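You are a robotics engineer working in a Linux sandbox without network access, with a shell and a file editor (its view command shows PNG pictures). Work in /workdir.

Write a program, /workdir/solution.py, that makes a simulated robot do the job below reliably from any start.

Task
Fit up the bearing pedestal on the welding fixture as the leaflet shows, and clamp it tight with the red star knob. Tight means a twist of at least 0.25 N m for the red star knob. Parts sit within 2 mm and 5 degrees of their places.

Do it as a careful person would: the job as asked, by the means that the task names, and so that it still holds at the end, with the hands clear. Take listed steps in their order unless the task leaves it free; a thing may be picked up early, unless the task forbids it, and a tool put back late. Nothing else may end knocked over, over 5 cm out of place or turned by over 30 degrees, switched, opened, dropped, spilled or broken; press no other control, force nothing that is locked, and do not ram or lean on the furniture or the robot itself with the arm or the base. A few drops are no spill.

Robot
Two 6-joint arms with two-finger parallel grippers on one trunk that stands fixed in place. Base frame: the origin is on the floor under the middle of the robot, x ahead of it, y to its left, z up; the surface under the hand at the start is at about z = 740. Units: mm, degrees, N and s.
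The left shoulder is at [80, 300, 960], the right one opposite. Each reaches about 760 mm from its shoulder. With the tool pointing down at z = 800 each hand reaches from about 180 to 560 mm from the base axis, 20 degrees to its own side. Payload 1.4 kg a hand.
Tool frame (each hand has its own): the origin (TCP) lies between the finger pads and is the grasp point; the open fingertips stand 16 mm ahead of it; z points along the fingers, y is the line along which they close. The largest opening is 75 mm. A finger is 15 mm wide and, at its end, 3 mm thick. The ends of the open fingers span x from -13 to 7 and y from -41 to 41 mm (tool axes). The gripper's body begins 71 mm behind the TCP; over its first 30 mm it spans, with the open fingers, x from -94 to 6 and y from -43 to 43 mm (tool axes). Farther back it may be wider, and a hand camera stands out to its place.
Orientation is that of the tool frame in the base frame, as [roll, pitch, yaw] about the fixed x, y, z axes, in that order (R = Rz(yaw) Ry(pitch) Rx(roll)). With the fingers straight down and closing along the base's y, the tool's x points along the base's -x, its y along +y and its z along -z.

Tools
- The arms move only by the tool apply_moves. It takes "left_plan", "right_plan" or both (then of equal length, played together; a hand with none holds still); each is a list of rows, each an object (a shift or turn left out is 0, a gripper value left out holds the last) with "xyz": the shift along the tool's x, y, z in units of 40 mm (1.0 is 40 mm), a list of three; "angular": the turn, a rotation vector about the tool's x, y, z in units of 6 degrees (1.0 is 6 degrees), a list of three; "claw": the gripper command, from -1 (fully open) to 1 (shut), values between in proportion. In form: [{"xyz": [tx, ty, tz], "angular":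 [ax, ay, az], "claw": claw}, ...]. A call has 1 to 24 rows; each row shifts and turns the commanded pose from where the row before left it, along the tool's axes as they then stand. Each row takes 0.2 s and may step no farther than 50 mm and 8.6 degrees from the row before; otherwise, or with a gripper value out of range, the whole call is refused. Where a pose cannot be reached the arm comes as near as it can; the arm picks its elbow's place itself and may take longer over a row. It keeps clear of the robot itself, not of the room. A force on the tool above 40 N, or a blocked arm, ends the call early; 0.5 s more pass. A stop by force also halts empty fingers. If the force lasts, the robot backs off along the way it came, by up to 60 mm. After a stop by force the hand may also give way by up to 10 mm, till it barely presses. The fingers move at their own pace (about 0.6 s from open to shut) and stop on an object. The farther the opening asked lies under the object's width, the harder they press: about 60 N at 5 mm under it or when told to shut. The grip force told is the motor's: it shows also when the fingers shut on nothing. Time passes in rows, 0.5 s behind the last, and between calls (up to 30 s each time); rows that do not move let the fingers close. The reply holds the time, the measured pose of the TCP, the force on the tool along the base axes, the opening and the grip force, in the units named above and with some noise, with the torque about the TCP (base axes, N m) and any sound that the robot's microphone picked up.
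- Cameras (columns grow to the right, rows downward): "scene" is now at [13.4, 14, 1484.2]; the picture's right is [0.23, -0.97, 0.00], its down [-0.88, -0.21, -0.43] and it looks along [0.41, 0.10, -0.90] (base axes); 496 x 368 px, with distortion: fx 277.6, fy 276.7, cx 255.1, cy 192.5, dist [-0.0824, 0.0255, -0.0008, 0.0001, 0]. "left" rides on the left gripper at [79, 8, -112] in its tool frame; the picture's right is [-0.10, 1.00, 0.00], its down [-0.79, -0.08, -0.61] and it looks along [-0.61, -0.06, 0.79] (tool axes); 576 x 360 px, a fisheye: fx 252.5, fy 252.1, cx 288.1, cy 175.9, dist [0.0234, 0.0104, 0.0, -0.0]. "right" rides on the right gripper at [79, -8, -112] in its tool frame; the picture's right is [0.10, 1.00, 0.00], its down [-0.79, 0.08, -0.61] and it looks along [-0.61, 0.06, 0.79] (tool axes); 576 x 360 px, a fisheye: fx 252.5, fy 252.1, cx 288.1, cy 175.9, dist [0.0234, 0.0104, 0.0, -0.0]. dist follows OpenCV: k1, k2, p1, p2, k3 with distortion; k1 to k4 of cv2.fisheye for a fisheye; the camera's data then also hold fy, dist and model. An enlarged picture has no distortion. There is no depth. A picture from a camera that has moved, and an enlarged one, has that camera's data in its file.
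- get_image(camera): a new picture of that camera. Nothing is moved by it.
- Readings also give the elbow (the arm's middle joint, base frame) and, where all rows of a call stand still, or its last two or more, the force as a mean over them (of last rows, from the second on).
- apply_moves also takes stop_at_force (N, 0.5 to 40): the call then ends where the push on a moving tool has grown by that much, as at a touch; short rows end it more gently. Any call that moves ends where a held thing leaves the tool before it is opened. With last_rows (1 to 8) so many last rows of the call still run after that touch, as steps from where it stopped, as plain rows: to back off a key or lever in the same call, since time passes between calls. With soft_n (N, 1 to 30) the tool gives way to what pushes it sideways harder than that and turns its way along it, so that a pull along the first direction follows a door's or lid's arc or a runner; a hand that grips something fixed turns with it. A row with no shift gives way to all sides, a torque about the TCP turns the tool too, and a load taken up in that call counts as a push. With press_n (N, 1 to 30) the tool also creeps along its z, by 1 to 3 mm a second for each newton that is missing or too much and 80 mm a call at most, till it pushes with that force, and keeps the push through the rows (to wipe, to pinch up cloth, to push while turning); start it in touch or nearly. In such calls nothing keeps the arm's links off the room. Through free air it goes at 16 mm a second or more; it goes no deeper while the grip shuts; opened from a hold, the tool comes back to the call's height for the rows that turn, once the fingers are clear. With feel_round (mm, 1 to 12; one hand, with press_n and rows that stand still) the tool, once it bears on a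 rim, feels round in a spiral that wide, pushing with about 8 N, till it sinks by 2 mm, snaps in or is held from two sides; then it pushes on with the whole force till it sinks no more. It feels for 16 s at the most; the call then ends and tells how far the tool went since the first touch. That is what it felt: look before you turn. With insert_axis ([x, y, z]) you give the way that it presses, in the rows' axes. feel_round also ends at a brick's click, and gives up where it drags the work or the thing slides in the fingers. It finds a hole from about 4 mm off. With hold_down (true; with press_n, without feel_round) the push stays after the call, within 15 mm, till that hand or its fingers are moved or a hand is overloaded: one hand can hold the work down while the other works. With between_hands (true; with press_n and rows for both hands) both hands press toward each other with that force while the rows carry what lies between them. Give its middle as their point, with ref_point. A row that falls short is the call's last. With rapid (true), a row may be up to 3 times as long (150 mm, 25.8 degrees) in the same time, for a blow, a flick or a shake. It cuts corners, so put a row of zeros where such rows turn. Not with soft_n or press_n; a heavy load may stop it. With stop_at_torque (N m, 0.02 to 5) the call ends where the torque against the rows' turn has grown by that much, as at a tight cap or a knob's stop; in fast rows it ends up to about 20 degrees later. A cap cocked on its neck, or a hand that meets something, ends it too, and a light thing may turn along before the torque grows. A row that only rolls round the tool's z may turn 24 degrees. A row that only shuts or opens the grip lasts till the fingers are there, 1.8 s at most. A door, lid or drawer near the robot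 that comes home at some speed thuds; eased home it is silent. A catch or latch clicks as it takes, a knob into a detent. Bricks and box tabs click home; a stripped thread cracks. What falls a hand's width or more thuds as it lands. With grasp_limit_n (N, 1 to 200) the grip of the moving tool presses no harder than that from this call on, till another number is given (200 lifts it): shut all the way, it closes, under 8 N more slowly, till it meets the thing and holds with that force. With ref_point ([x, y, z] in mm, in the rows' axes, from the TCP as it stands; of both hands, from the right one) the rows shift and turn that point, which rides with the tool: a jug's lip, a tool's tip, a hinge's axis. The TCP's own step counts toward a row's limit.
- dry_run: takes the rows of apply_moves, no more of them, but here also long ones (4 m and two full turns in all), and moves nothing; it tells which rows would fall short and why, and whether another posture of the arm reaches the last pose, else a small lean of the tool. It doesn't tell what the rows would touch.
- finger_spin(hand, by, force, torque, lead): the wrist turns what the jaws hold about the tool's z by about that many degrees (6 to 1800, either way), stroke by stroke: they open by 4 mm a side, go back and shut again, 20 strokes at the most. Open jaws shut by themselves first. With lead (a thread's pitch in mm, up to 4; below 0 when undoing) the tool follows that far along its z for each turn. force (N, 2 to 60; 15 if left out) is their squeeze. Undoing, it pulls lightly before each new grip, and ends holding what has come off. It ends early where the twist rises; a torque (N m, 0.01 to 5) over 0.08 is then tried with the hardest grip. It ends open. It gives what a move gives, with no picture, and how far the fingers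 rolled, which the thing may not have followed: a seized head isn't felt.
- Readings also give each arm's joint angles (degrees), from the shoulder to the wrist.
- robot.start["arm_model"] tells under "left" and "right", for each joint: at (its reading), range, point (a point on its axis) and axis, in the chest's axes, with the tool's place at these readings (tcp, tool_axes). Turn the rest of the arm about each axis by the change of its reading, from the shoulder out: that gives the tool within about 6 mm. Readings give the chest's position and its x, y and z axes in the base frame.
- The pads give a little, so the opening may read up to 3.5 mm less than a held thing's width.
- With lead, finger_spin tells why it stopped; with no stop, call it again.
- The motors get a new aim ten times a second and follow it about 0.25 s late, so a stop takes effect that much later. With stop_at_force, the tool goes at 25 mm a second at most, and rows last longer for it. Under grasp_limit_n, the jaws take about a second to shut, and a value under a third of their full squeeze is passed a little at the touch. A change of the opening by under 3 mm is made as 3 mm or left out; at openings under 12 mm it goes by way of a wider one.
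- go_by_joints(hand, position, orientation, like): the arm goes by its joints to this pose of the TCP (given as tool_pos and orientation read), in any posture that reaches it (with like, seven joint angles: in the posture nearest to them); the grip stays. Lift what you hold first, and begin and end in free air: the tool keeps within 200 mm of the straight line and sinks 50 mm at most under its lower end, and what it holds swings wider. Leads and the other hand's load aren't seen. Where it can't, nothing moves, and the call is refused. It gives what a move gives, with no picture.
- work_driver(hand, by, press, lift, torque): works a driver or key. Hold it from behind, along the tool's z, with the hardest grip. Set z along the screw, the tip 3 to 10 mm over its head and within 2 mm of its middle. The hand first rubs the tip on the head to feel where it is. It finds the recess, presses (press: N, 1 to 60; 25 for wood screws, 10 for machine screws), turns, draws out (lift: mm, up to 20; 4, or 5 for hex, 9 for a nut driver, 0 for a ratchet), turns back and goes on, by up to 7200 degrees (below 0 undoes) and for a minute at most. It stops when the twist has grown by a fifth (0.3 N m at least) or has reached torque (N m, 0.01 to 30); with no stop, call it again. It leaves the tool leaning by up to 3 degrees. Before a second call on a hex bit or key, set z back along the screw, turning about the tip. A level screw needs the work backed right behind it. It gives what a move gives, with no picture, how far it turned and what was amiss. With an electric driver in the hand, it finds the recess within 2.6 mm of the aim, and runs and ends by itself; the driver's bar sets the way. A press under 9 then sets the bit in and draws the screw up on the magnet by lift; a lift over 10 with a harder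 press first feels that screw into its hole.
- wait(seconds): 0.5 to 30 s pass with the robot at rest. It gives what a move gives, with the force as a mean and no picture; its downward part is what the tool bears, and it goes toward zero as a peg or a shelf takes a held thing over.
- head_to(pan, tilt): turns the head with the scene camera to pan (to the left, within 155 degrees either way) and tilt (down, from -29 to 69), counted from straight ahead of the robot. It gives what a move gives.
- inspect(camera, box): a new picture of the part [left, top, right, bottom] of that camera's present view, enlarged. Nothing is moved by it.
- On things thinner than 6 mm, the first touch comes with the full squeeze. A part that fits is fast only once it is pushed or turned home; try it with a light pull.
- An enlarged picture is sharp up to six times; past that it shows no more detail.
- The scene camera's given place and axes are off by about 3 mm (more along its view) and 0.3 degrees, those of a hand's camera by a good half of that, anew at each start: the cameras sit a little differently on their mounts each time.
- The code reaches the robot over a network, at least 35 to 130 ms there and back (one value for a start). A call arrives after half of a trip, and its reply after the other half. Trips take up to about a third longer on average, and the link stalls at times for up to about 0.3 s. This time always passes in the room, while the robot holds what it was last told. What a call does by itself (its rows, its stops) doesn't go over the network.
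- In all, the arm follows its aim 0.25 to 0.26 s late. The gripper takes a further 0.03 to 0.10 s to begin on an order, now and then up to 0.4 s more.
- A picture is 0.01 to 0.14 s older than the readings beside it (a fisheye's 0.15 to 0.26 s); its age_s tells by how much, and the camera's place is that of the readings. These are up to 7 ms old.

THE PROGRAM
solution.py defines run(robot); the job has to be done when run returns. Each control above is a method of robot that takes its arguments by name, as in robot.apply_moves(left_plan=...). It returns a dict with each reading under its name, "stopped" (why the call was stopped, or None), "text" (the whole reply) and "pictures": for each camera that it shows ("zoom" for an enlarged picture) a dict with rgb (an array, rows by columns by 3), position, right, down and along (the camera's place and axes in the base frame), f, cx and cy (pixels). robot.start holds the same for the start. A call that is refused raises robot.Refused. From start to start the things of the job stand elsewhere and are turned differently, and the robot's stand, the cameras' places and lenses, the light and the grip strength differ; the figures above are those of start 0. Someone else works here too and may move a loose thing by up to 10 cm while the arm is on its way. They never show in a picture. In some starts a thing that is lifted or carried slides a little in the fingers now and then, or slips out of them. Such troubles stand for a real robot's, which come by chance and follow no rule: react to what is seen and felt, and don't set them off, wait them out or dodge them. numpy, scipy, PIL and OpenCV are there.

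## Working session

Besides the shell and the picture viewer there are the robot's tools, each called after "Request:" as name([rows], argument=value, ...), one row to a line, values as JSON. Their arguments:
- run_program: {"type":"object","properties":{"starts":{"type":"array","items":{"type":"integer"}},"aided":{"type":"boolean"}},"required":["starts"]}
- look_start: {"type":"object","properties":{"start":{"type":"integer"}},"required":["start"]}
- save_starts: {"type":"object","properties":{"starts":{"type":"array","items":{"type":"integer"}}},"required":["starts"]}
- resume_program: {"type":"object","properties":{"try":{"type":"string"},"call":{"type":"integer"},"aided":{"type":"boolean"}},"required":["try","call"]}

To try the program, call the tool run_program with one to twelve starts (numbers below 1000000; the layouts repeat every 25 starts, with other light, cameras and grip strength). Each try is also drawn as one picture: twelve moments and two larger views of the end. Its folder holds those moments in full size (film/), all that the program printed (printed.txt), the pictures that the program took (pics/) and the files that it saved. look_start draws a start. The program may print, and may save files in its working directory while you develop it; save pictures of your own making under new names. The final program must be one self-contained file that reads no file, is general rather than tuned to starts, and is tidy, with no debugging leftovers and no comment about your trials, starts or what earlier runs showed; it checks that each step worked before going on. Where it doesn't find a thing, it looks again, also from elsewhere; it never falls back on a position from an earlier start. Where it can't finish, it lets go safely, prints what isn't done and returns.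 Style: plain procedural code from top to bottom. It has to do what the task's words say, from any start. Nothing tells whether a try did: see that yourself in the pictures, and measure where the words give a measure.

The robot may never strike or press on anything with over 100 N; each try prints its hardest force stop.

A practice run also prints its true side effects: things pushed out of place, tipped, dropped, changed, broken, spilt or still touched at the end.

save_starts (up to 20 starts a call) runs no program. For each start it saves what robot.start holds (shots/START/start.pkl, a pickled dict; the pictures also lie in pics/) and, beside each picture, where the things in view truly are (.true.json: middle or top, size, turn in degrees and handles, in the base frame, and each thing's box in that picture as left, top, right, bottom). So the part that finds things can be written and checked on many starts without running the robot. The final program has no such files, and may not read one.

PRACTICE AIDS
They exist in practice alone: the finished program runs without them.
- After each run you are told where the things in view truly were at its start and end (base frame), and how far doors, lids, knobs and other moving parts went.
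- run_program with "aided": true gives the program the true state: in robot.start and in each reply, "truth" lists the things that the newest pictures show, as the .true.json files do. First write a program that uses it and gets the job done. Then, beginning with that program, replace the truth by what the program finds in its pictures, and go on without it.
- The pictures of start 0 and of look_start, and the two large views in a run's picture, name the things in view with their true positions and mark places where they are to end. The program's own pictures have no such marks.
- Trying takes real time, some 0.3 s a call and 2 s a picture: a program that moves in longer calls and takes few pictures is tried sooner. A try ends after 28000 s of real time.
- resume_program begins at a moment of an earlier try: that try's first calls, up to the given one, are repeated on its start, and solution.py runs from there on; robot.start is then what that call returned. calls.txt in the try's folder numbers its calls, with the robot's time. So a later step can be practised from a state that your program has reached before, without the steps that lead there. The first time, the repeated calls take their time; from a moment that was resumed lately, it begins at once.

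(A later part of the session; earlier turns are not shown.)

```bash
cd /workdir/dev; cat move.py seek.py
```

```text
# ---------------------------------------------------------------- moving and looking

STILL = [{}, {}]
JOINT_STEPS = np.array([6, 4, 4, 6, 7, 8])
# Ways in which a part may have moved unseen: anyhow, and over the edge of its tabs.
UNSETTLED = spread_of(2.0, 3.0)
LEANING = spread_of(0.1, (6, 0.1, 0.1), pose((0, 0, 5.5)))


def aim_of(hand):
    """The joint readings that the arm would show if nothing held it back."""
    return arms[hand]["joints"] if arms[hand]["aim"] is None else arms[hand]["aim"]


def steer(robot, hand, way, touching=False, **options):
    """Takes the arm's aim through these joint readings and lets it come to rest. Tells why it stopped early."""
    tools = [tool_at(hand, q) for q in [aim_of(hand), *way]]
    steps = [step_between(A, B) for A, B in zip(tools, tools[1:])]
    rows = [{"xyz": (s[:3] / 40).tolist(), "angular": (s[3:] / 6).tolist()} for s in steps]
    for k in range(0, len(rows), 22):
        last = k + 22 >= len(rows)
        try:
            reply = robot.apply_moves(**{hand + "_plan": rows[k:k + 22] + STILL * last}, **options)
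        except robot.Refused as refusal:
            raise Setback(f"a move of the {hand} arm was refused") from refusal
        take_in(reply, None if reply["stopped"] else {hand: way[k:k + 22]})
        if reply["stopped"]:
            break
    arms[hand].update(aim=way[-1] if touching and not reply["stopped"] else None, parked=False)
    return reply["stopped"]


def leaned(hand, T, point=np.eye(4)):
    """A pose for a frame that rides with the tool, tipped outward as far as the arm needs to reach it."""
    tries = tipped(hand, T, np.arange(30.0))
    room = joints_to_reach(hand, tries @ inv(point))[1]
    return tries[np.argmax(np.minimum(room, 2.0) - 0.01 * np.arange(30))]


def line_between(A, B, pace):
    """Poses along a straight line from A to B, so many millimetres apart."""
    d = gap(A, B)
    n = int(max(norm(d[:3]) / pace, norm(d[3:]) / 5)) + 1
    return [shifted(A, d * k / n) for k in range(1, n + 1)]


def line_to(hand, goals, pace):
    """Joint readings that take the arm's aim straight to each goal in turn."""
    corners = [true_tool(hand, aim_of(hand)), *goals]
    poses = [leaned(hand, T) for A, B in zip(corners, corners[1:]) for T in line_between(A, B, pace)]
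    return list(joints_to_reach(hand, np.array(poses))[0])


def eased(hand, way, pace=30.0):
    """The way on from the arm's aim, cut into rows that start and end gently."""
    way = np.array([aim_of(hand), *way])
    tools = [tool_at(hand, q) for q in way]
    steps = np.array([gap(A, B) for A, B in zip(tools, tools[1:])])
    effort = np.max([norm(steps[:, :3], axis=1) / pace, norm(steps[:, 3:], axis=1) / 6.5,
                     (np.abs(np.diff(way, axis=0)) / JOINT_STEPS).max(1)], axis=0)
    done, marks = np.r_[0, np.cumsum(effort + 1e-6)], [0.0]
    while marks[-1] < done[-1]:
        marks.append(marks[-1] + min(1, 0.5 + 0.4 * marks[-1], 0.25 + 0.25 * (done[-1] - marks[-1])))
    return list(np.column_stack([np.interp(marks[1:], done, column) for column in way.T]))


def glide(robot, hand, goal, pace=10.0):
    if steer(robot, hand, eased(hand, line_to(hand, [goal], 5), pace)):
        raise Setback(f"the {hand} hand met something")


def set_opening(robot, hand, opening, **options):
    take_in(robot.apply_moves(**{hand + "_plan": [{"claw": float(1 - opening / 37.5)}] + STILL}, **options))


def travel(robot, hand, goal, opening=None):
    """Goes straight up, across at a height that clears everything, and straight down to the goal."""
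    arm, start = arms[hand], true_tool(hand)
    if opening is None and norm(gap(start, goal)[[0, 1, 3, 4, 5]]) < 12:
        return glide(robot, hand, goal)
    heights = np.maximum(widened(height_map(), 14), TABLE + (50 if len(where) == len(THINGS) else 80))
    points = hand_points(round(max(arm["opening"], opening or 0)))
    if arm["holds"]:
        e = np.vstack([solid["edges"] for solid in placed(MODEL[arm["holds"]], where[arm["holds"]])])
        points = np.vstack([points, e[:, :3], (e[:, :3] + e[:, 3:6]) / 2])
    crossings = []
    for level in np.arange(min(start[2, 3], goal[2, 3]), 1060, 12):
        up, over = (raised(T, max(level - T[2, 3], 0)) for T in (start, goal))
        ends = [joints_to_reach(hand, leaned(hand, T))[0].clip(JOINT_LOW + 2, JOINT_HIGH - 2) for T in (up, over)]
        way = np.linspace(*ends, int(np.abs(ends[1] - ends[0]).max() / 2) + 2)
        crossings.append((headroom(heights, np.array([true_tool(hand, q) for q in way]), points).min(), up, way))
        if crossings[-1][0] > 18:
            break
    _, up, way = max(crossings, key=lambda crossing: crossing[0])
    if up[2, 3] > start[2, 3] + 3:
        glide(robot, hand, up, 20)
    if opening is not None:
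        set_opening(robot, hand, opening)
    if steer(robot, hand, eased(hand, way)):
        raise Setback(f"the {hand} arm was stopped on its way")
    if norm(gap(true_tool(hand), goal)[:3]) > 6:
        glide(robot, hand, goal, 14)


def park(robot, hand):
    if not arms[hand]["parked"]:
        travel(robot, hand, tool_pose((90, 640 * SIDE[hand], 1000), 85 * SIDE[hand], 10))
        arms[hand]["parked"] = True


def close_up(robot, camera, lens, eye, points):
    """An enlarged picture of these points."""
    uv = project(lens, carry(inv(eye), points))
    size = np.array(lens["rgb"].shape[1::-1]) - 1.0
    middle, half = (uv.min(0) + uv.max(0)) / 2, np.maximum(np.ptp(uv, axis=0) / 2, 45)
    middle = middle.clip(45, size - 45)
    box = np.r_[np.maximum(middle - half, 0), np.minimum(middle + half, size)]
    return robot.inspect(camera=camera, box=box.round().tolist())["pictures"]["zoom"]


def faces(hand, name):
    """Whether a thing is near, and well within the view of that hand's camera."""
    P = carry(inv(true_camera(hand)), place_of(name)[:3, 3])
    return norm(P) < 450 and P[2] > 0.5 * norm(P) and abs(P[1]) < 0.7 * norm(P)


def look(robot, hand, upsets=None, focus=None, least=0.5):
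    """Takes pictures with a hand's camera and fits the large things in view, then those named in upsets.

    Each name comes with the way in which the thing may have moved. Tells for each whether it is there."""
    arm = arms[hand]
    for _ in range(2):
        pics = [robot.get_image(camera=hand)["pictures"][hand]]
        found = [observe(hand, name, pics) for name in ("fixture", "rack") if name in where and faces(hand, name)]
        if any(found) or False not in found:
            break
        take_in(robot.wait(seconds=0.5))
    if not upsets:
        return {}
    if focus is None:
        focus = np.vstack([outline_of(name, place_of(name), 10) for name in upsets])
    pics.insert(0, close_up(robot, hand, arm["lens"], true_camera(hand), focus))
    if arm["holds"] in upsets:
        name = arm["holds"]
        doubt[SLOT[name], SLOT[name]] += roundly(name, spread_of(0.2, (0.3, 0.7, 0.3), inv(where[name])))
    return {name: observe(hand, name, pics, upset, least) for name, upset in upsets.items()}


def level_axes(name, T):
    """The frame, within a thing in the pose T, that lies at its middle and is level."""
    return pose(middle_of(name, FLAT), T[:3, :3].T)


def shoved(name):
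    """How a thing may have moved along what it lies on."""
    return spread_of((3, 3, 0.1), (0.1, 0.1, 3), level_axes(name, where[name]))


def sliding(name):
    """How a held part may have moved: slid down, and swung about the line between the fingers."""
    return spread_of((0.7, 0.7, 4), 1.0, level_axes(name, place_of(name))) + spread_of(1.0, (1, 5, 1), inv(where[name]))


def viewpoints(hands, points, solids):
    """Hands and tool poses from which a camera shows most of these points: the best from each of several sides."""
    spot, heights, views = points.mean(0), widened(height_map(), 15), {}
    for hand, swing, tilt, distance in itertools.product(hands, (0, -60, 60), (0, -20, 20), (110, 150, 200, 260)):
        heading = np.degrees(np.arctan2(spot[1] - 300 * SIDE[hand], spot[0] - 60))
        ahead = pose((0, 0, distance))
        T = leaned(hand, tool_pose(spot, heading + swing, tilt), ahead) @ inv(ahead)
        if joints_to_reach(hand, T)[1] > 1 and headroom(heights, T[None], hand_points(75))[0] > 25:
            eye = T @ arms[hand]["mount"]
            steep = -unit(spot - eye[:3, 3])[2]
            merit = 1 - hidden(solids + STAND, eye[:3, 3], points).mean() - distance / 500 - 2 * abs(steep - 0.93)
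            views[hand, swing] = max(views.get((hand, swing), (-np.inf,)), (merit, hand, T), key=lambda view: view[0])
    return [view[1:] for view in sorted(views.values(), key=lambda view: -view[0])]


def take_view(robot, hand, T):
    park(robot, OTHER[hand])
    travel(robot, hand, T, 75)


def make_out(robot, hand, name, upset):
    """Looks at a thing that is not held, if need be from another side. Forgets it if it is not there."""
    if look(robot, hand, {name: upset}, least=0.56)[name]:
        return
    for _, T in viewpoints([hand], carry(where[name], edge_points(MODEL[name], 10)), solids_except(name))[:2]:
        travel(robot, hand, T)
        if look(robot, hand, {name: upset}, least=0.56)[name]:
            return
    forget(name)
    raise Setback(f"the {name} is not where it was")


def calibrate(robot, hand):
    """Finds the camera's mount from the fingers, and the arm's errors from views of the fixture."""
    arm = arms[hand]
    set_opening(robot, hand, 60)
    shoulder = np.array([60, 300 * SIDE[hand], 950])
    toward = (where["fixture"][:3, 3] - shoulder) * (1, 1, 0)
    heading = np.degrees(np.arctan2(toward[1], toward[0]))
    for k, (back, swing, tilt) in enumerate(((170, 0, 15), (110, -40, 30), (110, 40, 0))):
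        spot = shoulder + unit(toward) * min(norm(toward) - back, 420 + 2 * tilt)
        travel(robot, hand, tool_pose(spot, heading + swing, tilt))
        if k == 0:
            tips = carry(true_tool(hand), [(0, -50, 25), (0, 50, 25), (0, -50, -25), (0, 50, -25)])
            pic = close_up(robot, hand, arm["lens"], true_camera(hand), tips)
            seen_as, _, share = locate([pic], fingers(arm["opening"])[:5] + fingers(arm["opening"])[6:11], inv(arm["mount"]),
                                       spread_of(2.2, 0.12, arm["mount"]), placed(CARRIAGE, inv(arm["mount"])))
            if share > 0.4:
                arm["mount"] = inv(seen_as)
        look(robot, hand)
# ---------------------------------------------------------------- looking for things

# The part of the table that is searched: ahead of the robot at first, and then as counted from the fixture.
AHEAD, AROUND = np.array([(250, 750), (-500, 500)]), np.array([(-280, 185), (-560, 600)])


def survey(robot, pan=0):
    """A sharp picture of the whole work area from the head, and the camera's pose."""
    for hand in SIDE:
        park(robot, hand)
    take_in(robot.head_to(pan=pan, tilt=58))
    lens = robot.get_image(camera="scene")["pictures"]["scene"]
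    eye = camera_pose(lens)
    tiles = [close_up(robot, "scene", lens, eye, [(x + a, y + b, TABLE) for a in (-155, 155) for b in (-225, 225)])
             for x in (330, 590) for y in (360, -50, -460)]
    return stitched(tiles), eye


def find_in_survey(name, model, attitudes, pic, eye, heights):
    screens = placed(solids_except() + fittings() + STAND, inv(eye))
    area = AROUND + where["fixture"][:2, 3:] if "fixture" in where else AHEAD
    return find(pic, eye, model, COLOUR[name], PERIOD[name], attitudes, area, heights, screens, uncovered(pic, screens))


def note(name, pic, eye):
    """Looks for a thing that stands on the table and notes where it is, with the plates that wait in it."""
    waiting = HOMES.get(name, {})
    model = MODEL[name] + [solid for part, home in waiting.items() for solid in placed(MODEL[part], home)]
    fits = find_in_survey(name, model, [FLAT], pic, eye, relief([]))
    say('spot', name, [round(float(m), 2) for m, _ in fits[:3]], fits and np.r_[fits[0][1][:3, 3], yaw_of(fits[0][1])])
    if fits and fits[0][0] > 0.7:
        T = fits[0][1]
        if name == "fixture":
            believe(name, flat_pose(*T[:2, 3], TABLE + FIXTURE_HEIGHT, yaw_of(T) % 180 - 180), np.zeros((6, 6)))
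        else:
            believe(name, flat_pose(*T[:2, 3], TABLE, yaw_of(T)), spread_of((3, 3, 0.4), (0.1, 0.1, 1.5)))
        for part, home in waiting.items():
            believe(part, where[name] @ home, spread_of((3, 3, 0.4), (2.5 if name == "rack" else 0.1, 0.1, 1.5)))


def find_everything(robot):
    """Finds the things from the head, which turns a little to look again for any of the large ones."""
    for pan in (0, -12, 12):
        pic, eye = survey(robot, pan)
        for name in ("fixture", "rack", "rest", "pin holder", "tip holder", "tray", "knob", "pad", "first pin", "second pin", "boss"):
            if name not in where:
                note(name, pic, eye)
        if all(name in where for name in ("fixture", "rack", "rest")):
            break
    if "fixture" not in where:
        raise Impasse("the fixture is nowhere to be seen")


def ground():
    """What a fallen part may have come to rest on."""
    return cv2.erode(relief(solids_except()), np.ones((3, 3)))


def weigh(name, guesses, pics, eye, screens):
    """Fits a part from each guess. Gives the length of edge that speaks for each fit, its share and its pose."""
    fits = []
    twins = [middle_of(other, where[other]) for other in where if MODEL[other] is MODEL[name]]
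    for T in guesses:
        spread = spread_of((1.5, 1.5, 2), 4, level_axes(name, T))
        seen_as, _, share = locate(pics, MODEL[name], inv(eye) @ T, spread, screens)
        length = len(visible_edges(pics[0], MODEL[name], seen_as, screens)[0]) * 5 * norm(seen_as[:3, 3]) / pics[0]["f"]
        if length > 2 * size_of(MODEL[name]) and all(norm(middle_of(name, eye @ seen_as) - twin) > 10 for twin in twins):
            fits.append((length * (share - 0.3), share, eye @ seen_as))
    return fits


def examine(robot, hand, name, spot):
    """Searches a hand camera's view round a spot for a part that may lie anyhow, and makes sure of it in close-ups."""
    look(robot, hand)
    pic, eye = robot.get_image(camera=hand)["pictures"][hand], true_camera(hand)
    screens, size = screens_for(name, eye), size_of(MODEL[name])
    attitudes = ATTITUDES[name] + [lean @ ATTITUDES[name][-1] for lean in LEANS if COLOUR[name] == STEEL]
    fits = find(pic, eye, MODEL[name], COLOUR[name], PERIOD[name], attitudes, spot[:2, None] + (-100, 100), ground(),
                screens, np.ones(pic["rgb"].shape[:2], np.uint8))
    usual = home_of(name) + [raised(where["fixture"] @ SEATS[name], height) for height in (0, *RIMS[name])]
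    guesses = [T for merit, T in fits[:12] if merit > 0.4] + [T for T in usual if norm(T[:2, 3] - spot[:2]) < 70]
    fits = []
    while guesses and max([share for _, share, _ in fits], default=0) < 0.7:
        near = [norm(middle_of(name, T)[:2] - middle_of(name, guesses[0])[:2]) < size / 2 for T in guesses]
        group, guesses = list(itertools.compress(guesses, near)), list(itertools.compress(guesses, np.logical_not(near)))
        zoom = close_up(robot, hand, pic, eye, np.vstack([outline_of(name, T, 6) for T in group]))
        fits += weigh(name, group, [zoom, pic], eye, screens)
    say('EXAMINE', name, spot, [(round(e), round(s, 2), round(lean_of(T)), middle_of(name, T).round().tolist()) for e, s, T in distinct(fits, size, 4)])
    fits = [fit for fit in fits if fit[1] > 0.58]
    if not fits:
        return False
    T = max(fits, key=lambda fit: fit[0])[2]
    if PERIOD[name] == 0 and lean_of(T) > 8:
        T = T @ flat_pose(0, 0, 0, np.degrees(np.arctan2(-T[2, 0], T[2, 1])))
    believe(name, T, spread_of(2.0, 2.0, level_axes(name, T)))
    look(robot, hand, {name: None})
    return True


def spots_to_search(robot, name):
    """Where to look for a lost part, and from how many sides: where it last was, where the head sees its like, all over."""
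    if name in last_seen:
        yield last_seen[name], 2
    pic, eye = survey(robot)
    hints = [middle_of(name, T) for merit, T in find_in_survey(name, MODEL[name], ATTITUDES[name], pic, eye, ground())
             if merit > 0.5]
    for k, hint in enumerate(hints[:8]):
        if all(norm(hint - earlier) > 60 for earlier in hints[:k]):
            yield hint, 2
    origin = last_seen.get(name, where["fixture"][:3, 3])
    yield origin, 5
    grid = carry(where["fixture"], [(x, y, 0) for x in range(-480, 481, 160) for y in (-200, -40, 120)])
    for place in sorted(grid, key=lambda place: norm(place - origin)):
        yield place, 1


def seek(robot, name):
    """Looks for a part with the hands' cameras till it is found."""
    for spot, sides in spots_to_search(robot, name):
        ring = np.vstack([circle(radius, *spot[:2], 12) for radius in (20, 60)])
        ring = np.column_stack([ring, height_at(ground(), ring) + 8])
        for hand, T in viewpoints(list(SIDE), ring, solids_except())[:sides]:
            take_view(robot, hand, T)
            if examine(robot, hand, name, spot):
                return
    raise Impasse(f"the {name} is nowhere to be seen")
```

```bash
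cd /workdir/dev; cat job.py knob.py top.py dbg.py
```

```text
# ---------------------------------------------------------------- handling the parts

# How far the arm gives, unseen by its readings, for each newton that presses on the tool.
GIVE = 0.12
# The opening under which the fingers hold nothing.
EMPTY = 2.0


def height_over(T, target):
    return T[2, 3] - target[2, 3]


def line_up(robot, hand, point, goal, tolerance):
    """Brings a frame that rides with the tool to its goal, going by the readings."""
    goal = leaned(hand, goal, point)
    for _ in range(4):
        miss = gap(true_tool(hand) @ point, goal)
        if norm(miss[:2]) < tolerance and abs(miss[2]) < 1.5 and norm(miss[3:]) < 1.2:
            break
        glide(robot, hand, shifted(true_tool(hand, aim_of(hand)) @ point, miss) @ inv(point), 6)


def aside(target, attempt):
    """The place to aim at in each further attempt, on a spiral round the target."""
    return pose(0.5 * np.sqrt(attempt) * np.array([np.cos(2.4 * attempt), np.sin(2.4 * attempt), 0])) @ target


def work_down(robot, hand, point, target, rim, bottom, attempt=0):
    """Lowers a frame that rides with the tool past a rim to a height over its target. Tells whether it got there.

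    It keeps to its line by the readings and stops at a light push, which may be a little firmer in each attempt."""
    lead = gap(true_tool(hand) @ point, true_tool(hand, aim_of(hand)) @ point)
    height, idle = height_over(true_tool(hand) @ point, target), 0
    for _ in range(40):
        level = max(height - (6 if height > rim - 3 or idle else 10), bottom - 0.5 - 2 * idle)
        goal = shifted(leaned(hand, raised(target, level), point), lead) @ inv(point)
        if steer(robot, hand, line_to(hand, [goal], 2.5), touching=True):
            raise Setback(f"the {hand} hand was stopped on its way down")
        now, push = true_tool(hand) @ point, arms[hand]["force"][2]
        before, height = height, height_over(now, target) + GIVE * max(push, 0)
        idle = idle + 1 if height > before - 1.5 else 0
        caught = push > min(5 + attempt, 12) or idle > 2
        miss = gap(now, leaned(hand, raised(target, height_over(now, target)), point))
        say('    down', round(height, 1), 'done' if height < bottom + (2.5 if caught or idle else 1.2) else f'stuck {int(caught)}', 'miss', miss[[0, 1, 5]], 'lead', lead[:3], 'F', arms[hand]['force'])
        if height < bottom + (2.5 if caught or idle else 1.2):
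            return True
        if caught:
            break
        lead = (lead + np.r_[0.8 * miss[:2], 0.8 * (level - height), 0.5 * miss[3:]]).clip(-7, 7)
    return False


def try_down(robot, hand, point, target, rim, bottom, attempt):
    """Lines up, clear of a rim that is near, and works down. Where it catches, it eases off again."""
    target, height = aside(target, attempt), height_over(true_tool(hand) @ point, target)
    level = rim + 4 if rim - 2 < height < rim + 9 else max(height, 3)
    line_up(robot, hand, point, raised(target, level), 0.7 if bottom < rim else 3.0)
    if work_down(robot, hand, point, target, rim, bottom, attempt):
        return True
    glide(robot, hand, raised(true_tool(hand), 6), 4)
    return False


def take_hold(robot, name, plan):
    hand, arm = plan["hand"], arms[plan["hand"]]
    set_opening(robot, hand, 0)
    say('gripped', name, arm['opening'], gap(true_tool(hand), where[name] @ plan["tool"]))
    if not max(plan["width"] - 7, EMPTY) < arm["opening"] < plan["width"] + 3:
        raise Setback(f"the fingers missed the {name}")
    held = inv(true_tool(hand)) @ where[name]
    arm.update(holds=name, grip=plan)
    believe(name, held, spread_of(1.5, (1.5, 3, 1.5), inv(held)))


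def let_go(robot, hand):
    """Eases a firm push, and opens the fingers."""
    arm, name = arms[hand], arms[hand]["holds"]
    if arm["force"][2] > 8:
        eased_off = raised(true_tool(hand, aim_of(hand)), min(arm["force"][2] / 2 - 2.5, 5))
        steer(robot, hand, line_to(hand, [eased_off], 3))
    T = place_of(name)
    set_opening(robot, hand, arm["grip"]["opening"])
    arm.update(holds=None, aim=None)
    believe(name, T, spread_of(1.0, 1.0))


def check_grip(robot, hand, others=None, focus=None):
    """Looks at how a part lies in the hand, and at other things."""
    name = arms[hand]["holds"]
    found = look(robot, hand, {**(others or {}), name: sliding(name)}, focus)
    if found[name] is False and not look(robot, hand, {name: sliding(name)})[name]:
        raise Setback(f"the {name} does not show in the hand")
    return found


def misfit(name):
    """How far a part is from its seat: sideways, in height, and in degrees."""
    miss = inv(where["fixture"] @ SEATS[name]) @ place_of(name)
    askew = abs((yaw_of(miss) + 90) % 180 - 90) if PERIOD[name] == 180 else 0.0
    return np.array([norm(miss[:2, 3]), abs(miss[2, 3]), max(lean_of(miss), askew)])


def seated(name):
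    """Whether a part is in its place; for the knob, whether it is on the stud."""
    return name in where and (misfit(name) < (4.5, RIMS[name][0] + 2 if name == "knob" else 2.5, 4.5)).all()


def nearly_in(name):
    return (misfit(name) < (12, RIMS[name][0] + 10, 25)).all()


def pick(robot, name, plan):
    hand, grip = plan["hand"], plan["tool"]
    tips = carry(where[name] @ grip, edge_points(fingers(plan["opening"]), 5))[:, 2].min()
    top = outline_of(name, where[name])[:, 2].max() - tips
    park(robot, OTHER[hand])
    travel(robot, hand, raised(where[name] @ grip, max(LIFT, top + 14)), plan["opening"])
    make_out(robot, hand, name, shoved(name))
    travel(robot, hand, raised(where[name] @ grip, top + 14))
    for attempt in range(8):
        if look(robot, hand, {name: shoved(name)})[name] is False:
            raise Setback(f"the {name} has moved")
        if attempt == 0:
            work_down(robot, hand, np.eye(4), where[name] @ grip, top, top + 4)
        if try_down(robot, hand, np.eye(4), where[name] @ grip, top, 0, attempt):
            break
    else:
        balked.append(where[name] @ grip)
        raise Setback(f"the fingers did not get round the {name}")
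    line_up(robot, hand, np.eye(4), where[name] @ grip, 2.0)
    take_hold(robot, name, plan)
    glide(robot, hand, raised(true_tool(hand), 7 if nearly_in(name) else LIFT), 6)
    check_grip(robot, hand)


def seat_of(name, height):
    """A held part's seat, as the parts that take it up at that height really stand."""
    seat = where["fixture"] @ SEATS[name]
    hosts = [host for host, below in HOSTS.get(name, {}).items() if height <= below]
    seen = [gap(seat, nearest_turn(host, where[host], where["fixture"] @ SEATS[host]) @ inv(SEATS[host]) @ SEATS[name])
            for host in hosts]
    return nearest_turn(name, shifted(seat, np.mean(seen, 0) * (1, 1, 0, 0, 0, 1)) if seen else seat, place_of(name))


def sight(robot, hand, rim):
    """Looks at a held part over a rim on the way to its seat, and tells its pose in that seat."""
    name = arms[hand]["holds"]
    focus = np.vstack([outline_of(name, T, 8) for T in (place_of(name), raised(seat_of(name, rim), rim - 5))])
    hosts = {host: LEANING if host in SIDE_PLATES else None for host in HOSTS.get(name, {})}
    found = check_grip(robot, hand, {"fixture": None, **hosts}, focus)
    for host in hosts if name == "first web" and misfit(name)[1] > RIMS[name][0] else ():
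        if found[host] is False:
            forget(host)
        if not seated(host):
            raise Setback(f"the {host} no longer stands right")
    say('  over', name, rim, gap(place_of(name), raised(seat_of(name, rim), rim)))
    return seat_of(name, rim)


def withdraw(robot, hand):
    """Lets go, rises, and looks at how the part stands."""
    name = arms[hand]["holds"]
    let_go(robot, hand)
    glide(robot, hand, raised(true_tool(hand), LIFT), 5)
    make_out(robot, hand, name, UNSETTLED + LEANING * (name in SIDE_PLATES))


def put_in(robot, name, plan):
    """Lowers a held part into its seat, rim by rim, sighting it anew before each attempt."""
    hand, rims = plan["hand"], RIMS[name]
    if not nearly_in(name):
        travel(robot, hand, raised(plan["target"], rims[0] + 16) @ inv(where[name]))
    attempts = [0] * len(rims)
    for _ in range(24):
        k = sum(rim > misfit(name)[1] + 2 for rim in rims[:-1])
        target = sight(robot, hand, rims[k])
        if seated(name):
            return withdraw(robot, hand)
        near = height_over(place_of(name), target) < rims[k] + 9
        bottom = [*np.add(rims, 4.5), 0][k + near]
        got_there = try_down(robot, hand, where[name], target, rims[k], bottom, attempts[k])
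        attempts[k] += near or not got_there
    balked.append(target @ inv(where[name]))
    raise Setback(f"the {name} would not go in")


def put_down(robot, hand, target):
    """Sets a held part on the table, on the rest, or into its slot in the rack."""
    name = arms[hand]["holds"]
    slot = 14.0 if name in HOMES["rack"] and lean_of(target) < 10 else 0.0
    travel(robot, hand, raised(target, slot + 25) @ inv(where[name]))
    look(robot, hand, {name: sliding(name)})
    if slot == 0:
        work_down(robot, hand, where[name], target, 0, -4)
        return withdraw(robot, hand)
    work_down(robot, hand, where[name], target, slot, slot + 5)
    for attempt in range(10):
        look(robot, hand, {name: sliding(name)})
        if try_down(robot, hand, where[name], nearest_turn(name, home_of(name)[0], target), slot, 0, attempt):
            return withdraw(robot, hand)
    balked.append(target @ inv(where[name]))
    raise Setback(f"the {name} would not go into the rack")
# ---------------------------------------------------------------- the knob

# The twist to tighten to, in N m as read: the task's 0.25 with room for the friction in the readings.
TWIST = 0.7


def turn_knob(robot, hand, angle, pace, sink=0.0, **options):
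    """Turns the held knob clockwise about the stud."""
    axis, start = where["fixture"], true_tool(hand, aim_of(hand))
    n = int(np.ceil(angle / pace))
    poses = [raised(axis @ flat_pose(0, 0, 0, -angle * k / n) @ inv(axis) @ start, -sink * k / n) for k in range(1, n + 1)]
    return steer(robot, hand, list(joints_to_reach(hand, np.array(poses))[0]), touching=True, **options)


def knob_height(hand):
    return height_over(place_of("knob"), where["fixture"] @ SEATS["knob"]) + GIVE * arms[hand]["force"][2]


def holds_fast(robot, hand):
    """Tries the knob with a light pull."""
    low = knob_height(hand)
    for _ in range(8):
        steer(robot, hand, line_to(hand, [raised(true_tool(hand, aim_of(hand)), 3)], 3), touching=True)
        say('  pull', round(low, 1), round(knob_height(hand), 1), arms[hand]['force'])
        if knob_height(hand) > low + 5:
            return False
        if arms[hand]["force"][2] < -10:
            break
    return True


def start_knob(robot, plan):
    """Sets the knob on the stud and turns it till the thread has taken."""
    hand, rim = plan["hand"], RIMS["knob"][0]
    for _ in range(5):
        travel(robot, hand, raised(plan["target"], rim + 16) @ inv(where["knob"]))
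        target = sight(robot, hand, rim)
        work_down(robot, hand, where["knob"], target, rim, rim + 4.5)
        target = sight(robot, hand, rim)
        line_up(robot, hand, where["knob"], raised(target, rim + 4), 0.7)
        work_down(robot, hand, where["knob"], target, rim, rim - 6)
        say('  on stud', knob_height(hand), gap(place_of("knob"), target))
        turn_knob(robot, hand, 60, 4, 1.0)
        if holds_fast(robot, hand):
            return
    raise Setback("the knob's thread would not take")


def plan_stroke(hands):
    """The grip on the knob from which one of these hands can turn it farthest and best, and how far that is."""
    options, maps = [g for g in GRIPS["knob"] if g["opening"] > 60], clearance_maps("knob")
    cost = np.array([access(hand, where["knob"] @ ALL_ROUND, options, 0, maps) for hand in hands])
    worst = np.maximum.accumulate([np.roll(cost, k, 1)[:, ::6] for k in range(13)])
    merit = np.minimum(np.arange(13), np.arange(13) / 2 + 3)[:, None, None, None] - worst - [g["cost"] for g in options]
    merit[0] = -np.inf
    if not np.isfinite(merit.max()):
        raise Setback("the knob cannot be turned")
    steps, h, start, k = np.unravel_index(merit.argmax(), merit.shape)
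    return dict(options[k], hand=hands[h], tool=ALL_ROUND[6 * start] @ options[k]["tool"], angle=10.0 * steps)


def tighten(robot, hand):
    """Turns on in small steps. Tells whether the knob holds against a firm twist and lags behind the aim."""
    firm = 0
    for _ in range(12):
        turn_knob(robot, hand, 3, 1)
        lag = gap(true_tool(hand, aim_of(hand)), true_tool(hand))[5]
        say('    twist', arms[hand]['torque'], 'lag', round(lag, 1))
        firm = firm + 1 if arms[hand]["torque"][2] > TWIST and lag > 2.5 else 0
        if firm == 2:
            return True
    return False


def screw_down(robot):
    """Turns the knob, stroke by stroke, till it is tight."""
    plan = plan_stroke(list(SIDE))
    hand = plan["hand"]
    park(robot, OTHER[hand])
    travel(robot, hand, raised(where["knob"] @ plan["tool"], 30), plan["opening"])
    make_out(robot, hand, "knob", UNSETTLED)
    travel(robot, hand, raised(where["knob"] @ plan["tool"], 20))
    for stroke in range(60):
        if stroke % 2 == 0 and not look(robot, hand, {"fixture": None, "knob": spread_of((0.1, 0.1, 1), (0.1, 0.1, 8))})["knob"]:
            raise Setback("the knob does not show on the stud")
        glide(robot, hand, where["knob"] @ plan["tool"])
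        line_up(robot, hand, np.eye(4), where["knob"] @ plan["tool"], 1.5)
        say('  stroke', stroke, hand, 'h', round(misfit("knob")[1], 2), describe(true_tool(hand)), plan['angle'])
        height, before = where["knob"][2, 3], yaw_of(where["knob"])
        take_hold(robot, "knob", plan)
        stopped = turn_knob(robot, hand, plan["angle"], 5, plan["angle"] / 240, stop_at_torque=0.35)
        if stopped and tighten(robot, hand):
            withdraw(robot, hand)
            return
        let_go(robot, hand)
        yaw = yaw_of(where["knob"])
        T = flat_pose(*where["fixture"][:2, 3], height - (before - yaw) % 360 / 240, yaw)
        believe("knob", T, spread_of((0.3, 0.3, 0.5), (0.3, 0.3, 2)))
        plan = plan_stroke([hand])
    raise Setback("the knob would not come tight")
# ---------------------------------------------------------------- the job

STEPS = [*SEATS, "tightening"]
fitted = []


def share_out_pins():
    """Gives each pin the hole that it is easier to take it to."""
    pins, costs = ("first pin", "second pin"), []
    for _ in range(2):
        costs.append(sum(min(best_transfer(pin, GRIPS[pin], clearance_maps(pin))["cost"], 50) for pin in pins))
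        if len(costs) == 1 or costs[0] < costs[1]:
            where[pins[0]], where[pins[1]] = where[pins[1]], where[pins[0]]


def fit(robot, name):
    """Takes a part to its place, or a step nearer to it. Tells whether it is in its place."""
    if name == "tightening":
        screw_down(robot)
        say('SEATED?', name, misfit("knob"))
        return True
    for missing in [part for part in SEATS if part not in where]:
        seek(robot, missing)
    if seated(name):
        return True
    plan = plan_transfer(name)
    if not np.isfinite(plan["cost"]):
        forget(name)
        raise Setback(f"the {name} cannot be reached")
    say('PLAN', name, plan['hand'], describe(where[name] @ plan['tool']), describe(plan['target'] @ plan['tool']), round(plan['cost'], 1), plan['width'], plan['opening'], plan['direct'], where[name][:3, 3], round(lean_of(where[name])), round(lean_of(plan['target'])))
    pick(robot, name, plan)
    if not plan["direct"]:
        put_down(robot, plan["hand"], plan["target"])
    elif name == "knob":
        start_knob(robot, plan)
        withdraw(robot, plan["hand"])
    else:
        put_in(robot, name, plan)
    say('SEATED?', name, misfit(name), (inv(where["fixture"] @ SEATS[name]) @ where[name])[:3, 3])
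    return seated(name)


def note_slips(robot):
    """Forgets a part that has left the fingers, and grows less sure of what it may have fallen on."""
    take_in(robot.wait(seconds=2))
    for name in [arm["holds"] for arm in arms.values() if arm["holds"] and arm["opening"] < EMPTY]:
        print(f"The {name} has slipped out of the fingers.")
        forget(name)
        for other in where:
            if other not in ("fixture", *fitted) and norm(where[other][:2, 3] - last_seen[name][:2]) < 160:
                doubt[SLOT[other], SLOT[other]] += roundly(other, shoved(other))


def free_hands(robot):
    """After a setback: sets down what is still held, and lifts the hands clear."""
    for _ in range(5):
        try:
            note_slips(robot)
            for hand, arm in arms.items():
                if seated(arm["holds"]):
                    withdraw(robot, hand)
                elif arm["holds"]:
                    put_down(robot, hand, resting_place(hand))
                elif not arm["parked"]:
                    set_opening(robot, hand, min(arm["opening"] + 4, 75))
                    glide(robot, hand, raised(true_tool(hand), LIFT), 6)
            return
        except Setback as setback:
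            print(f"Trying again: {setback}.")
    raise Impasse("the hands cannot be freed")


def assemble(robot):
    rounds = dict.fromkeys(STEPS, 0)
    while True:
        unsteady = ["knob"] if "first web" in fitted else SIDE_PLATES
        fitted[:] = [name for name in fitted if name not in unsteady or seated(name)]
        name = next((name for name in STEPS if name not in fitted), None)
        if name is None:
            return
        rounds[name] += 1
        if rounds[name] > 12:
            raise Impasse(f"nothing has worked for the {name}")
        try:
            if fit(robot, name):
                fitted.append(name)
        except Setback as setback:
            print(f"Trying again: {setback}.")
            free_hands(robot)


def stand_down(robot):
    """Lowers what is still held onto whatever is under it, lets go, and takes both hands out of the way."""
    for hand, arm in arms.items():
        try:
            if arm["holds"]:
                work_down(robot, hand, np.eye(4), raised(true_tool(hand), -300), 0, 0)
                let_go(robot, hand)
            park(robot, hand)
        except Setback as setback:
            print(f"Left standing: {setback}.")


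def run(robot):
    begin_tracking(robot.start)
    try:
        find_everything(robot)
        for hand in SIDE:
            calibrate(robot, hand)
            park(robot, hand)
        if "first pin" in where and "second pin" in where:
            share_out_pins()
        assemble(robot)
    except (Setback, Impasse, robot.Refused) as trouble:
        print(f"Giving up: {trouble}.")
    stand_down(robot)
    left = [name for name in STEPS if name not in fitted]
    print(f"Not done: {', '.join(left)}." if left else "The pedestal is fitted up and clamped.")

# ================= development only
import pickle, time
np.set_printoptions(precision=2, suppress=True, linewidth=200)
D = dict(n=0, log=[], t=0, calls=0, verbose=1, shots=[])
def describe(T):
    z=T[:3,2];y=T[:3,1];h=np.degrees(np.arctan2(-y[0],y[1]));t=np.degrees(np.arctan2(z[0]*np.cos(np.radians(h))+z[1]*np.sin(np.radians(h)),-z[2]));return round(h),round(t)
def say(*a, hush=False):
    if not hush: print(f"[{D['calls']}]", *a)
class Spy:
    def __init__(s, robot): s.r = robot; s.start = robot.start; s.Refused = robot.Refused
    def __getattr__(s, k):
        def call(**kw):
            r = getattr(s.r, k)(**kw); D['calls'] += k != 'dry_run'; D['last'] = r
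            if k not in ('get_image', 'inspect'): D.setdefault('trace', []).append((D['calls'], k, kw, {a: b for a, b in r.items() if a not in ('pictures', 'truth')}))
            if r.get('stopped'): say('STOP', r['stopped'])
            if k not in ('get_image', 'inspect', 'dry_run'):
                D['moved'] = r
                for w in ('thud', 'click', 'crack', 'sound', 'heard'):
                    if w in r['text']: say('SOUND', [l for l in r['text'].split('\n') if w in l]); break
            return r
        return call
_observe = observe
def observe(hand, name, pics, upset=None, least=0.5):
    if len(pics) > 1:
        D['log'].append(dict(call=D['calls'], hand=hand, name=name, upset=upset, where=dict(where), doubt=doubt.astype(np.float32),
            arms={h: {k: (v.copy() if hasattr(v, 'copy') else v) for k, v in a.items() if k != 'lens'} for h, a in arms.items()},
            pic=(pics[0]['position'], pics[0]['f'], pics[0]['cx'])))
    found = _observe(hand, name, pics, upset, least)
    if found is None: say('  hidden', name, hush=len(pics) < 2)
    if len(pics) > 1:
        pic, eye = pics[0], true_camera(hand); S = inv(eye) @ place_of(name)
        if 'dbg' not in pic: pic['dbg'] = (255 * (pic['rgb'] / 255.) ** .7).astype(np.uint8); pic['no'] = D['calls']
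        for u in project(pic, carry(S, visible_edges(pic, MODEL[name], S, screens_for(name, eye), 4.0)[0])):
            pic['dbg'][int(round(u[1])), int(round(u[0]))] = (0, 255, 0) if found else (255, 0, 0)
        cv2.imwrite(f"v{pic['no']:04d}.jpg", pic['dbg'][::-1, ::-1, ::-1], [1, 92])
    return found
def checkpoint(tag, extra=None):
    pickle.dump((arms, where, doubt, D['calls'], list(fitted)), open(f'cp_{D["calls"]}.pkl', 'wb')); say('CHECKPOINT', tag, 't', round(D['moved']['t']), 'real', round(time.time() - D['t0']))
def restore(path):
    a, w, d, D['calls'], f = pickle.load(open(path, 'rb')); arms.update(a); where.update(w); doubt[:] = d; fitted[:] = f
D['t0'] = time.time()
_fit = fit
def fit(robot, name):
    if 'moved' in D: checkpoint(name)
    D['fails'] = D.get('fails', 0) + 1
    if D['fails'] > len(fitted) + 7 + D.get('spare', 0): raise SystemError('too many')
    return _fit(robot, name)
_survey = survey
def survey(robot, pan=0):
    pic, eye = _survey(robot, pan); pickle.dump((pic, eye, dict(where)), open(f'survey_{D["calls"]}.pkl', 'wb')); return pic, eye
_run = run
def run(robot):
    robot = Spy(robot)
    try:
        if RESUME:
            restore(RESUME); assemble(robot)
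            stand_down(robot)
        else: _run(robot)
    except SystemError as e: print('ABORT', e)
    finally: pickle.dump(D['log'], open('looks.pkl', 'wb')); pickle.dump(D.get('trace'), open('trace.pkl', 'wb'))
    print('.' * 3000, 'END', D['calls'], 'real', round(time.time() - D['t0']), 'fitted', len(fitted))
RESUME = None
```

```bash
cd /workdir; ls runs | tail -30; cat dev/ev.sh dev/show.sh dev/vm.py dev/pp.py; bash dev/ev.sh 031 200 | head -120
```

```text
025_start7
025_start9
026_start10
027_start12
027_start14
027_start16
027_start17
027_start18
027_start19
027_start51
027_start54
027_start55
027_start57
028_start20
028_start21
029_start21
030_start21
030_start22
030_start23
030_start24
030_start26
030_start27
030_start28
030_start33
030_start35
030_start37
031_start13
031_start14
031_start15
031_start21
#!/bin/bash
# events per start of a run
for d in /workdir/runs/$1_start*; do echo "=== ${d##*/}"; grep -E 'Trying|Giving|STOP|SOUND|ABORT|slipped|Traceback|Error|Not done|FOUND|EXAMINE' $d/printed.txt | grep -v 'torque against' | cut -c1-${2:-130} | uniq; done
show () 
{ 
    echo "=== $1";
    awk -v a=$2 -v b=$3 '{ if (match($0,/^\[[0-9]+\]/)) n=substr($0,2,RLENGTH-2)+0; if (n>=a && n<=b) print }' runs/$1/printed.txt | grep -v '^\.\.\.' | cut -c1-${4:-150}
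}
import sys,glob,cv2
sys.path.insert(0,'/workdir/dev')
from mont import mont
# usage: vm.py RUN:calls [RUN:calls ...] cols width
ims=[];labels=[]
for spec in sys.argv[1:-2]:
    d,calls=spec.split(':'); d=d.replace('_','_start') if 'start' not in d else d
    fs=sorted(glob.glob(f'/workdir/runs/{d}/v*.jpg'))
    for w in calls.split(','):
        f=min(fs,key=lambda f:abs(int(f.split('/v')[-1][:-4])-int(w))); ims.append(cv2.imread(f)[:,:,::-1]); labels.append(d.split('start')[1]+':'+f[-8:-4])
mont(ims,min(len(ims),int(sys.argv[-2])),w=int(sys.argv[-1]),labels=labels)
# usage: pp.py RUN_start call [call..] : the raw pictures returned by those calls
import sys,glob,cv2
sys.path.insert(0,'/workdir/dev')
from mont import mont,gam
def files(d):
    fs=sorted(glob.glob(f'/workdir/runs/{d}/pics/*.png'),key=lambda f:int(f.split('/')[-1].split('_')[0]))
    fs=[f for f in fs if not f.split('/')[-1].startswith('000')]
    calls=[int(l.split()[0]) for l in open(f'/workdir/runs/{d}/calls.txt') if l.split()[3] in('get_image','inspect')]
    return dict(zip(calls[::-1],fs[::-1]))
if __name__=='__main__':
    d=sys.argv[1].replace('_','_start'); F=files(d); ims=[]
    for c in map(int,sys.argv[2:]):
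        k=min(F,key=lambda n:abs(n-c)); im=cv2.imread(F[k])[:,:,::-1]; ims.append(gam(im if 'scene' in F[k] else im[::-1,::-1],.75)); print(k,F[k])
    mont(ims,min(3,len(ims)),w=500)
=== 031_start13
Trying again: the fingers missed the second pin.
Trying again: the second pin is not where it was.
[131] EXAMINE second pin [560.15 -23.37 761.98] [(84, np.float64(0.76), 75, [580.0, 68.0, 753.0]), (15, np.float64(0.37), 104, [580.0, 67.0, 752.0]), (0, np.float64(0.3), 9, [575.0, 51.0, 764.0]), (0,
Trying again: the first side plate is not where it was.
[346] EXAMINE first side plate [487.93  38.18 816.28] [(300, np.float64(0.8), 90, [582.0, 12.0, 743.0]), (85, np.float64(0.51), 87, [544.0, -11.0, 790.0]), (81, np.float64(0.47), 90, [543.0, -5.0, 794
Trying again: the first side plate cannot be reached.
[359] EXAMINE first side plate [581.91  11.35 742.87] [(359, np.float64(0.87), 90, [581.0, 12.0, 744.0]), (56, np.float64(0.4), 101, [574.0, 7.0, 764.0]), (51, np.float64(0.47), 94, [545.0, -19.0, 788
Trying again: the first side plate cannot be reached.
[370] EXAMINE first side plate [580.71  12.07 743.66] [(316, np.float64(0.81), 90, [580.0, 13.0, 744.0]), (77, np.float64(0.48), 89, [570.0, 1.0, 766.0]), (55, np.float64(0.48), 94, [544.0, -17.0, 786
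Trying again: the first side plate cannot be reached.
ABORT too many
=== 031_start14
Trying again: the first pin is not where it was.
[54] EXAMINE first pin [ 273.94 -104.31  762.  ] [(49, np.float64(0.8), 75, [240.0, -195.0, 755.0]), (3, np.float64(0.32), 71, [245.0, -203.0, 754.0]), (-4, np.float64(0.25), 97, [240.0, -201.0, 752.0
[815] STOP stopped in row 11 (left hand): the torque grew by the amount asked; the commanded pose is now the measured one
=== 031_start15
[725] STOP stopped in row 14 (right hand): the torque grew by the amount asked; the commanded pose is now the measured one
=== 031_start21
[55] STOP stopped in row 7 (right hand): the held thing left the tool; the commanded pose is now the measured one
[55] SOUND ['heard: thud']
Trying again: the right hand met something.
The first pin has slipped out of the fingers.
[63] EXAMINE first pin [ 299.41 -383.85  907.07] [(91, np.float64(0.77), 77, [317.0, -426.0, 755.0]), (56, np.float64(0.57), 106, [316.0, -427.0, 751.0]), (4, np.float64(0.32), 80, [316.0, -423.0, 752
Trying again: the second pin is not where it was.
[179] EXAMINE second pin [ 361.21 -193.46  762.  ] [(93, np.float64(0.75), 76, [367.0, -193.0, 752.0]), (11, np.float64(0.35), 92, [366.0, -194.0, 750.0]), (-7, np.float64(0.27), 70, [373.0, -202.0, 7
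[904] STOP stopped in row 4 (right hand): the torque grew by the amount asked; the commanded pose is now the measured one
```

```bash
cd /workdir; cat /tmp/t.py; cat /tmp/drop.py; cat dev/off.py dev/ins.py; OMP_NUM_THREADS=1 timeout 500 python3 /tmp/t.py 6
```

```text
exec(open('/workdir/dev/off.py').read())
def first_cp(i):
    fs=[f for f in glob.glob('/workdir/runs/0[2-9]*_start*/cp_*.pkl') if int(f.split('start')[1].split('/')[0])%25==i and int(f.split('/')[3][:3])>=24]
    return min(fs,key=lambda f:int(f.split('_')[-1][:-4])) if fs else None
def setup(i):
    import os
    f=f'/tmp/lay_{i}.pkl'
    begin_tracking(pickle.load(open('/workdir/shots/0/start.pkl','rb')));where.update(pickle.load(open(f,'rb')))
    arms['right']['error'][:12]=[-14,0,0,0,0,-.5,0,0,0,-2.6,-2.7,-4]
    arms['left']['error'][:12]=[4,0,-5,0,-1,0,0,0,0,.9,.5,0]
def route(n):
    out=''
    for k in range(5):
        p=plan_transfer(n)
        if not np.isfinite(p['cost']): return out+n+' FAIL; '
        out+=f"{''.join(w[0] for w in n.split()) if ' ' in n else n}:{p['hand'][0]}{describe(where[n]@p['tool'])[1]},{describe(p['target']@p['tool'])[1]}/{p['cost']:.0f}{'' if p['direct'] else 'w%d>>%d'%(p['width'],lean_of(p['target']))} "
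        if p['direct']: return out
        where[n]=p['target']
    return out+'LOOP '
if __name__=='__main__':
  for i in map(int,sys.argv[1:]):
    setup(i);out='';t0=time.time()
    for n in SEATS:
        if n not in where: out+=n+' ?; ';continue
        r=route(n)
        if '>>' in r or 'FAIL' in r or int(r.split('/')[1])>4: out+=r
        where[n]=where['fixture']@SEATS[n]
    print(i,where['fixture'][:2,3],round(time.time()-t0),out,flush=True)

def clean(p): return {k: v for k, v in p.items() if isinstance(k, str) and k not in ('sharp maps', 'hues', 'dbg')}
TRUE = {'pin': 'locating pin', 'foot': 'foot plate', 'top': 'top plate', 'side': 'side plate', 'web': 'cross web', 'boss': 'turned boss', 'pad': 'copper clamp pad', 'knob': 'red star knob'}
def assemble(robot):
    rng = np.random.default_rng(int(abs(where['fixture'][1, 3]) * 1000))
    names = [rng.choice(['first pin', 'second pin']), rng.choice(['foot plate'] * 4 + ['top plate']), rng.choice(['first side plate'] * 2 + ['second side plate', 'first web', 'second web']), 'boss', 'knob', 'pad']
    lost = {}
    for name in map(str, names):
        try:
            if name not in where: continue
            plan = plan_transfer(name)
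            if not np.isfinite(plan['cost']): continue
            hand = plan['hand']; origin = where[name]
            pick(robot, name, plan)
            n = int(rng.integers(1, 7)); T = true_tool(hand)
            up = T[:3, :3].T @ np.array([0, 0, 14.]) / 40
            rows = [{'xyz': up.tolist()} for _ in range(n + 2)]
            rows[n]['claw'] = float(1 - (arms[hand]['opening'] + 4) / 37.5)
            take_in(robot.apply_moves(**{hand + '_plan': rows + STILL}))
            take_in(robot.wait(seconds=2))
            near = place_of(name)[:3, 3] * (1, 1, 0) + (0, 0, TABLE + 10)
            arms[hand].update(holds=None, aim=None); del where[name]
            case = dict(name=name, near=near, origin=origin, views=[], height=45 + 14 * n)
            pic, eye = _survey(robot)
            truth = D['last']['truth']; allt = robot.get_image(camera='scene')['truth']
            things = allt['things'] if isinstance(allt, dict) else allt
            kind = next(v for k, v in TRUE.items() if k in name)
            mine = [t for t in things if t['name'] == kind]
            others = [carry(where[o], (0, 0, 20)) for o in where if MODEL[o] is MODEL[name]]
            mine.sort(key=lambda t: -min([norm(np.array(t['centre'])[:2] - o[:2]) for o in others] + [1e3]))
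            case.update(survey=(clean(pic), eye), things=things, true=mine[0] if mine else None)
            say('FOUND', name, case['height'], near, mine[0] if mine else None)
            ring = np.column_stack([circle(60, *near[:2], 24), np.full(24, TABLE + 25)])
            for k, spot in enumerate([near] + ([np.array(mine[0]['centre'])] if mine else [])):
                views = viewpoints(list(SIDE), ring - near + spot if k == 0 else (ring - ring.mean(0)) / 3 + spot + (0, 0, 8), solids_except())
                if not views: continue
                h, T = views[k % len(views)]
                take_view(robot, h, T); look(robot, h)
                eye = true_camera(h)
                v = dict(hand=h, eye=eye, spot=spot, raw=clean(robot.get_image(camera=h)['pictures'][h]), screens=screens_for(name, eye))
                if mine:
                    r = norm(mine[0]['size']) / 2 + 10
                    v['zoom'] = clean(close_up(robot, h, arms[h]['lens'], eye, np.array(mine[0]['centre']) + r * np.vstack([np.eye(3), -np.eye(3)])))
                case['views'].append(v)
            case['where'] = dict(where)
            pickle.dump(case, open(f'case_{name.replace(" ", "_")}.pkl', 'wb'))
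        except Setback as e:
            print('Trying: harness', name, e)
            for h, arm in arms.items():
                if arm['holds']:
                    set_opening(robot, h, 75); where.pop(arm['holds']); arm.update(holds=None, aim=None)
                if not arm['parked']: glide(robot, h, raised(true_tool(h), LIFT), 6)
# offline: the library plus loaders for a run's pictures
import re,glob,json,pickle,time
_s=''.join(open(f'/workdir/dev/{f}.py').read()+'\n\n' for f in 'head geo edge models kin track find plan move seek job knob top'.split())
def say(*a,**k): pass
exec(_s)
import sys; sys.path.insert(0,'/workdir/dev')
from mont import mont,gam
np.set_printoptions(precision=2,suppress=True,linewidth=200)
def load_pic(f):
    p=json.load(open(f[:-4]+'.json')); p['rgb']=cv2.imread(f)[:,:,::-1].copy(); return p
def restore(path):
    a,w,d,n,f=pickle.load(open(path,'rb'))[:5]; arms.update(a); where.clear(); where.update(w); doubt[:]=d; fitted[:]=f
def overlay(pic,model,S,scr=(),im=None,col=(0,255,0)):
    im=gam(pic['rgb'],.7) if im is None else im
    for u in project(pic,carry(S,visible_edges(pic,model,S,scr,3.0)[0])): im[int(round(u[1])),int(round(u[0]))]=col
    return im
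def describe(T):
    z=T[:3,2];y=T[:3,1];h=np.degrees(np.arctan2(-y[0],y[1]));t=np.degrees(np.arctan2(z[0]*np.cos(np.radians(h))+z[1]*np.sin(np.radians(h)),-z[2]));return round(h),round(t)
import re,glob,sys
for f in sorted(glob.glob(f'/workdir/runs/{sys.argv[1]}*/printed.txt')):
    print(f.split('/')[-2]); out=''
    for l in open(f):
        m=re.match(r'\[(\d+)\] PLAN (.*?) (left|right) (\(.*?\)) (\(.*?\))',l)
        if m:
            if out: print(out[:330])
            n=m.group(2); out=f" {m.group(1)} {''.join(w[0] for w in n.split()) if ' ' in n else n} {m.group(3)[0]}{m.group(5).replace(' ','')}:"
        if 'gripped' in l and 'knob' not in l: out+=' G'
        if ' over ' in l and not out.endswith('|'): out+=' |'
        m=re.match(r'\[\d+\]\s+down (\S+) (stuck \d+|done).*\[([^\]]*)\]\s*$',l)
        if m:
            fz=float(m.group(3).split()[2]); s=m.group(2)
            if s!='stuck 0' or fz>7: out+=f" {float(m.group(1)):.0f}{'*' if s[-1] in '123456789' else '.' if s=='done' else ''}/{fz:.0f}"
        if 'Trying' in l: out+=' !!'+l[14:50].strip()
    print(out[:330])
6 [564.97 -53.59] 25 fp:l55,55/9 fw:r35,35/7 sw:r35,35/7 tp:l30,30/6w32>>0 tp:r50,50/17 
```

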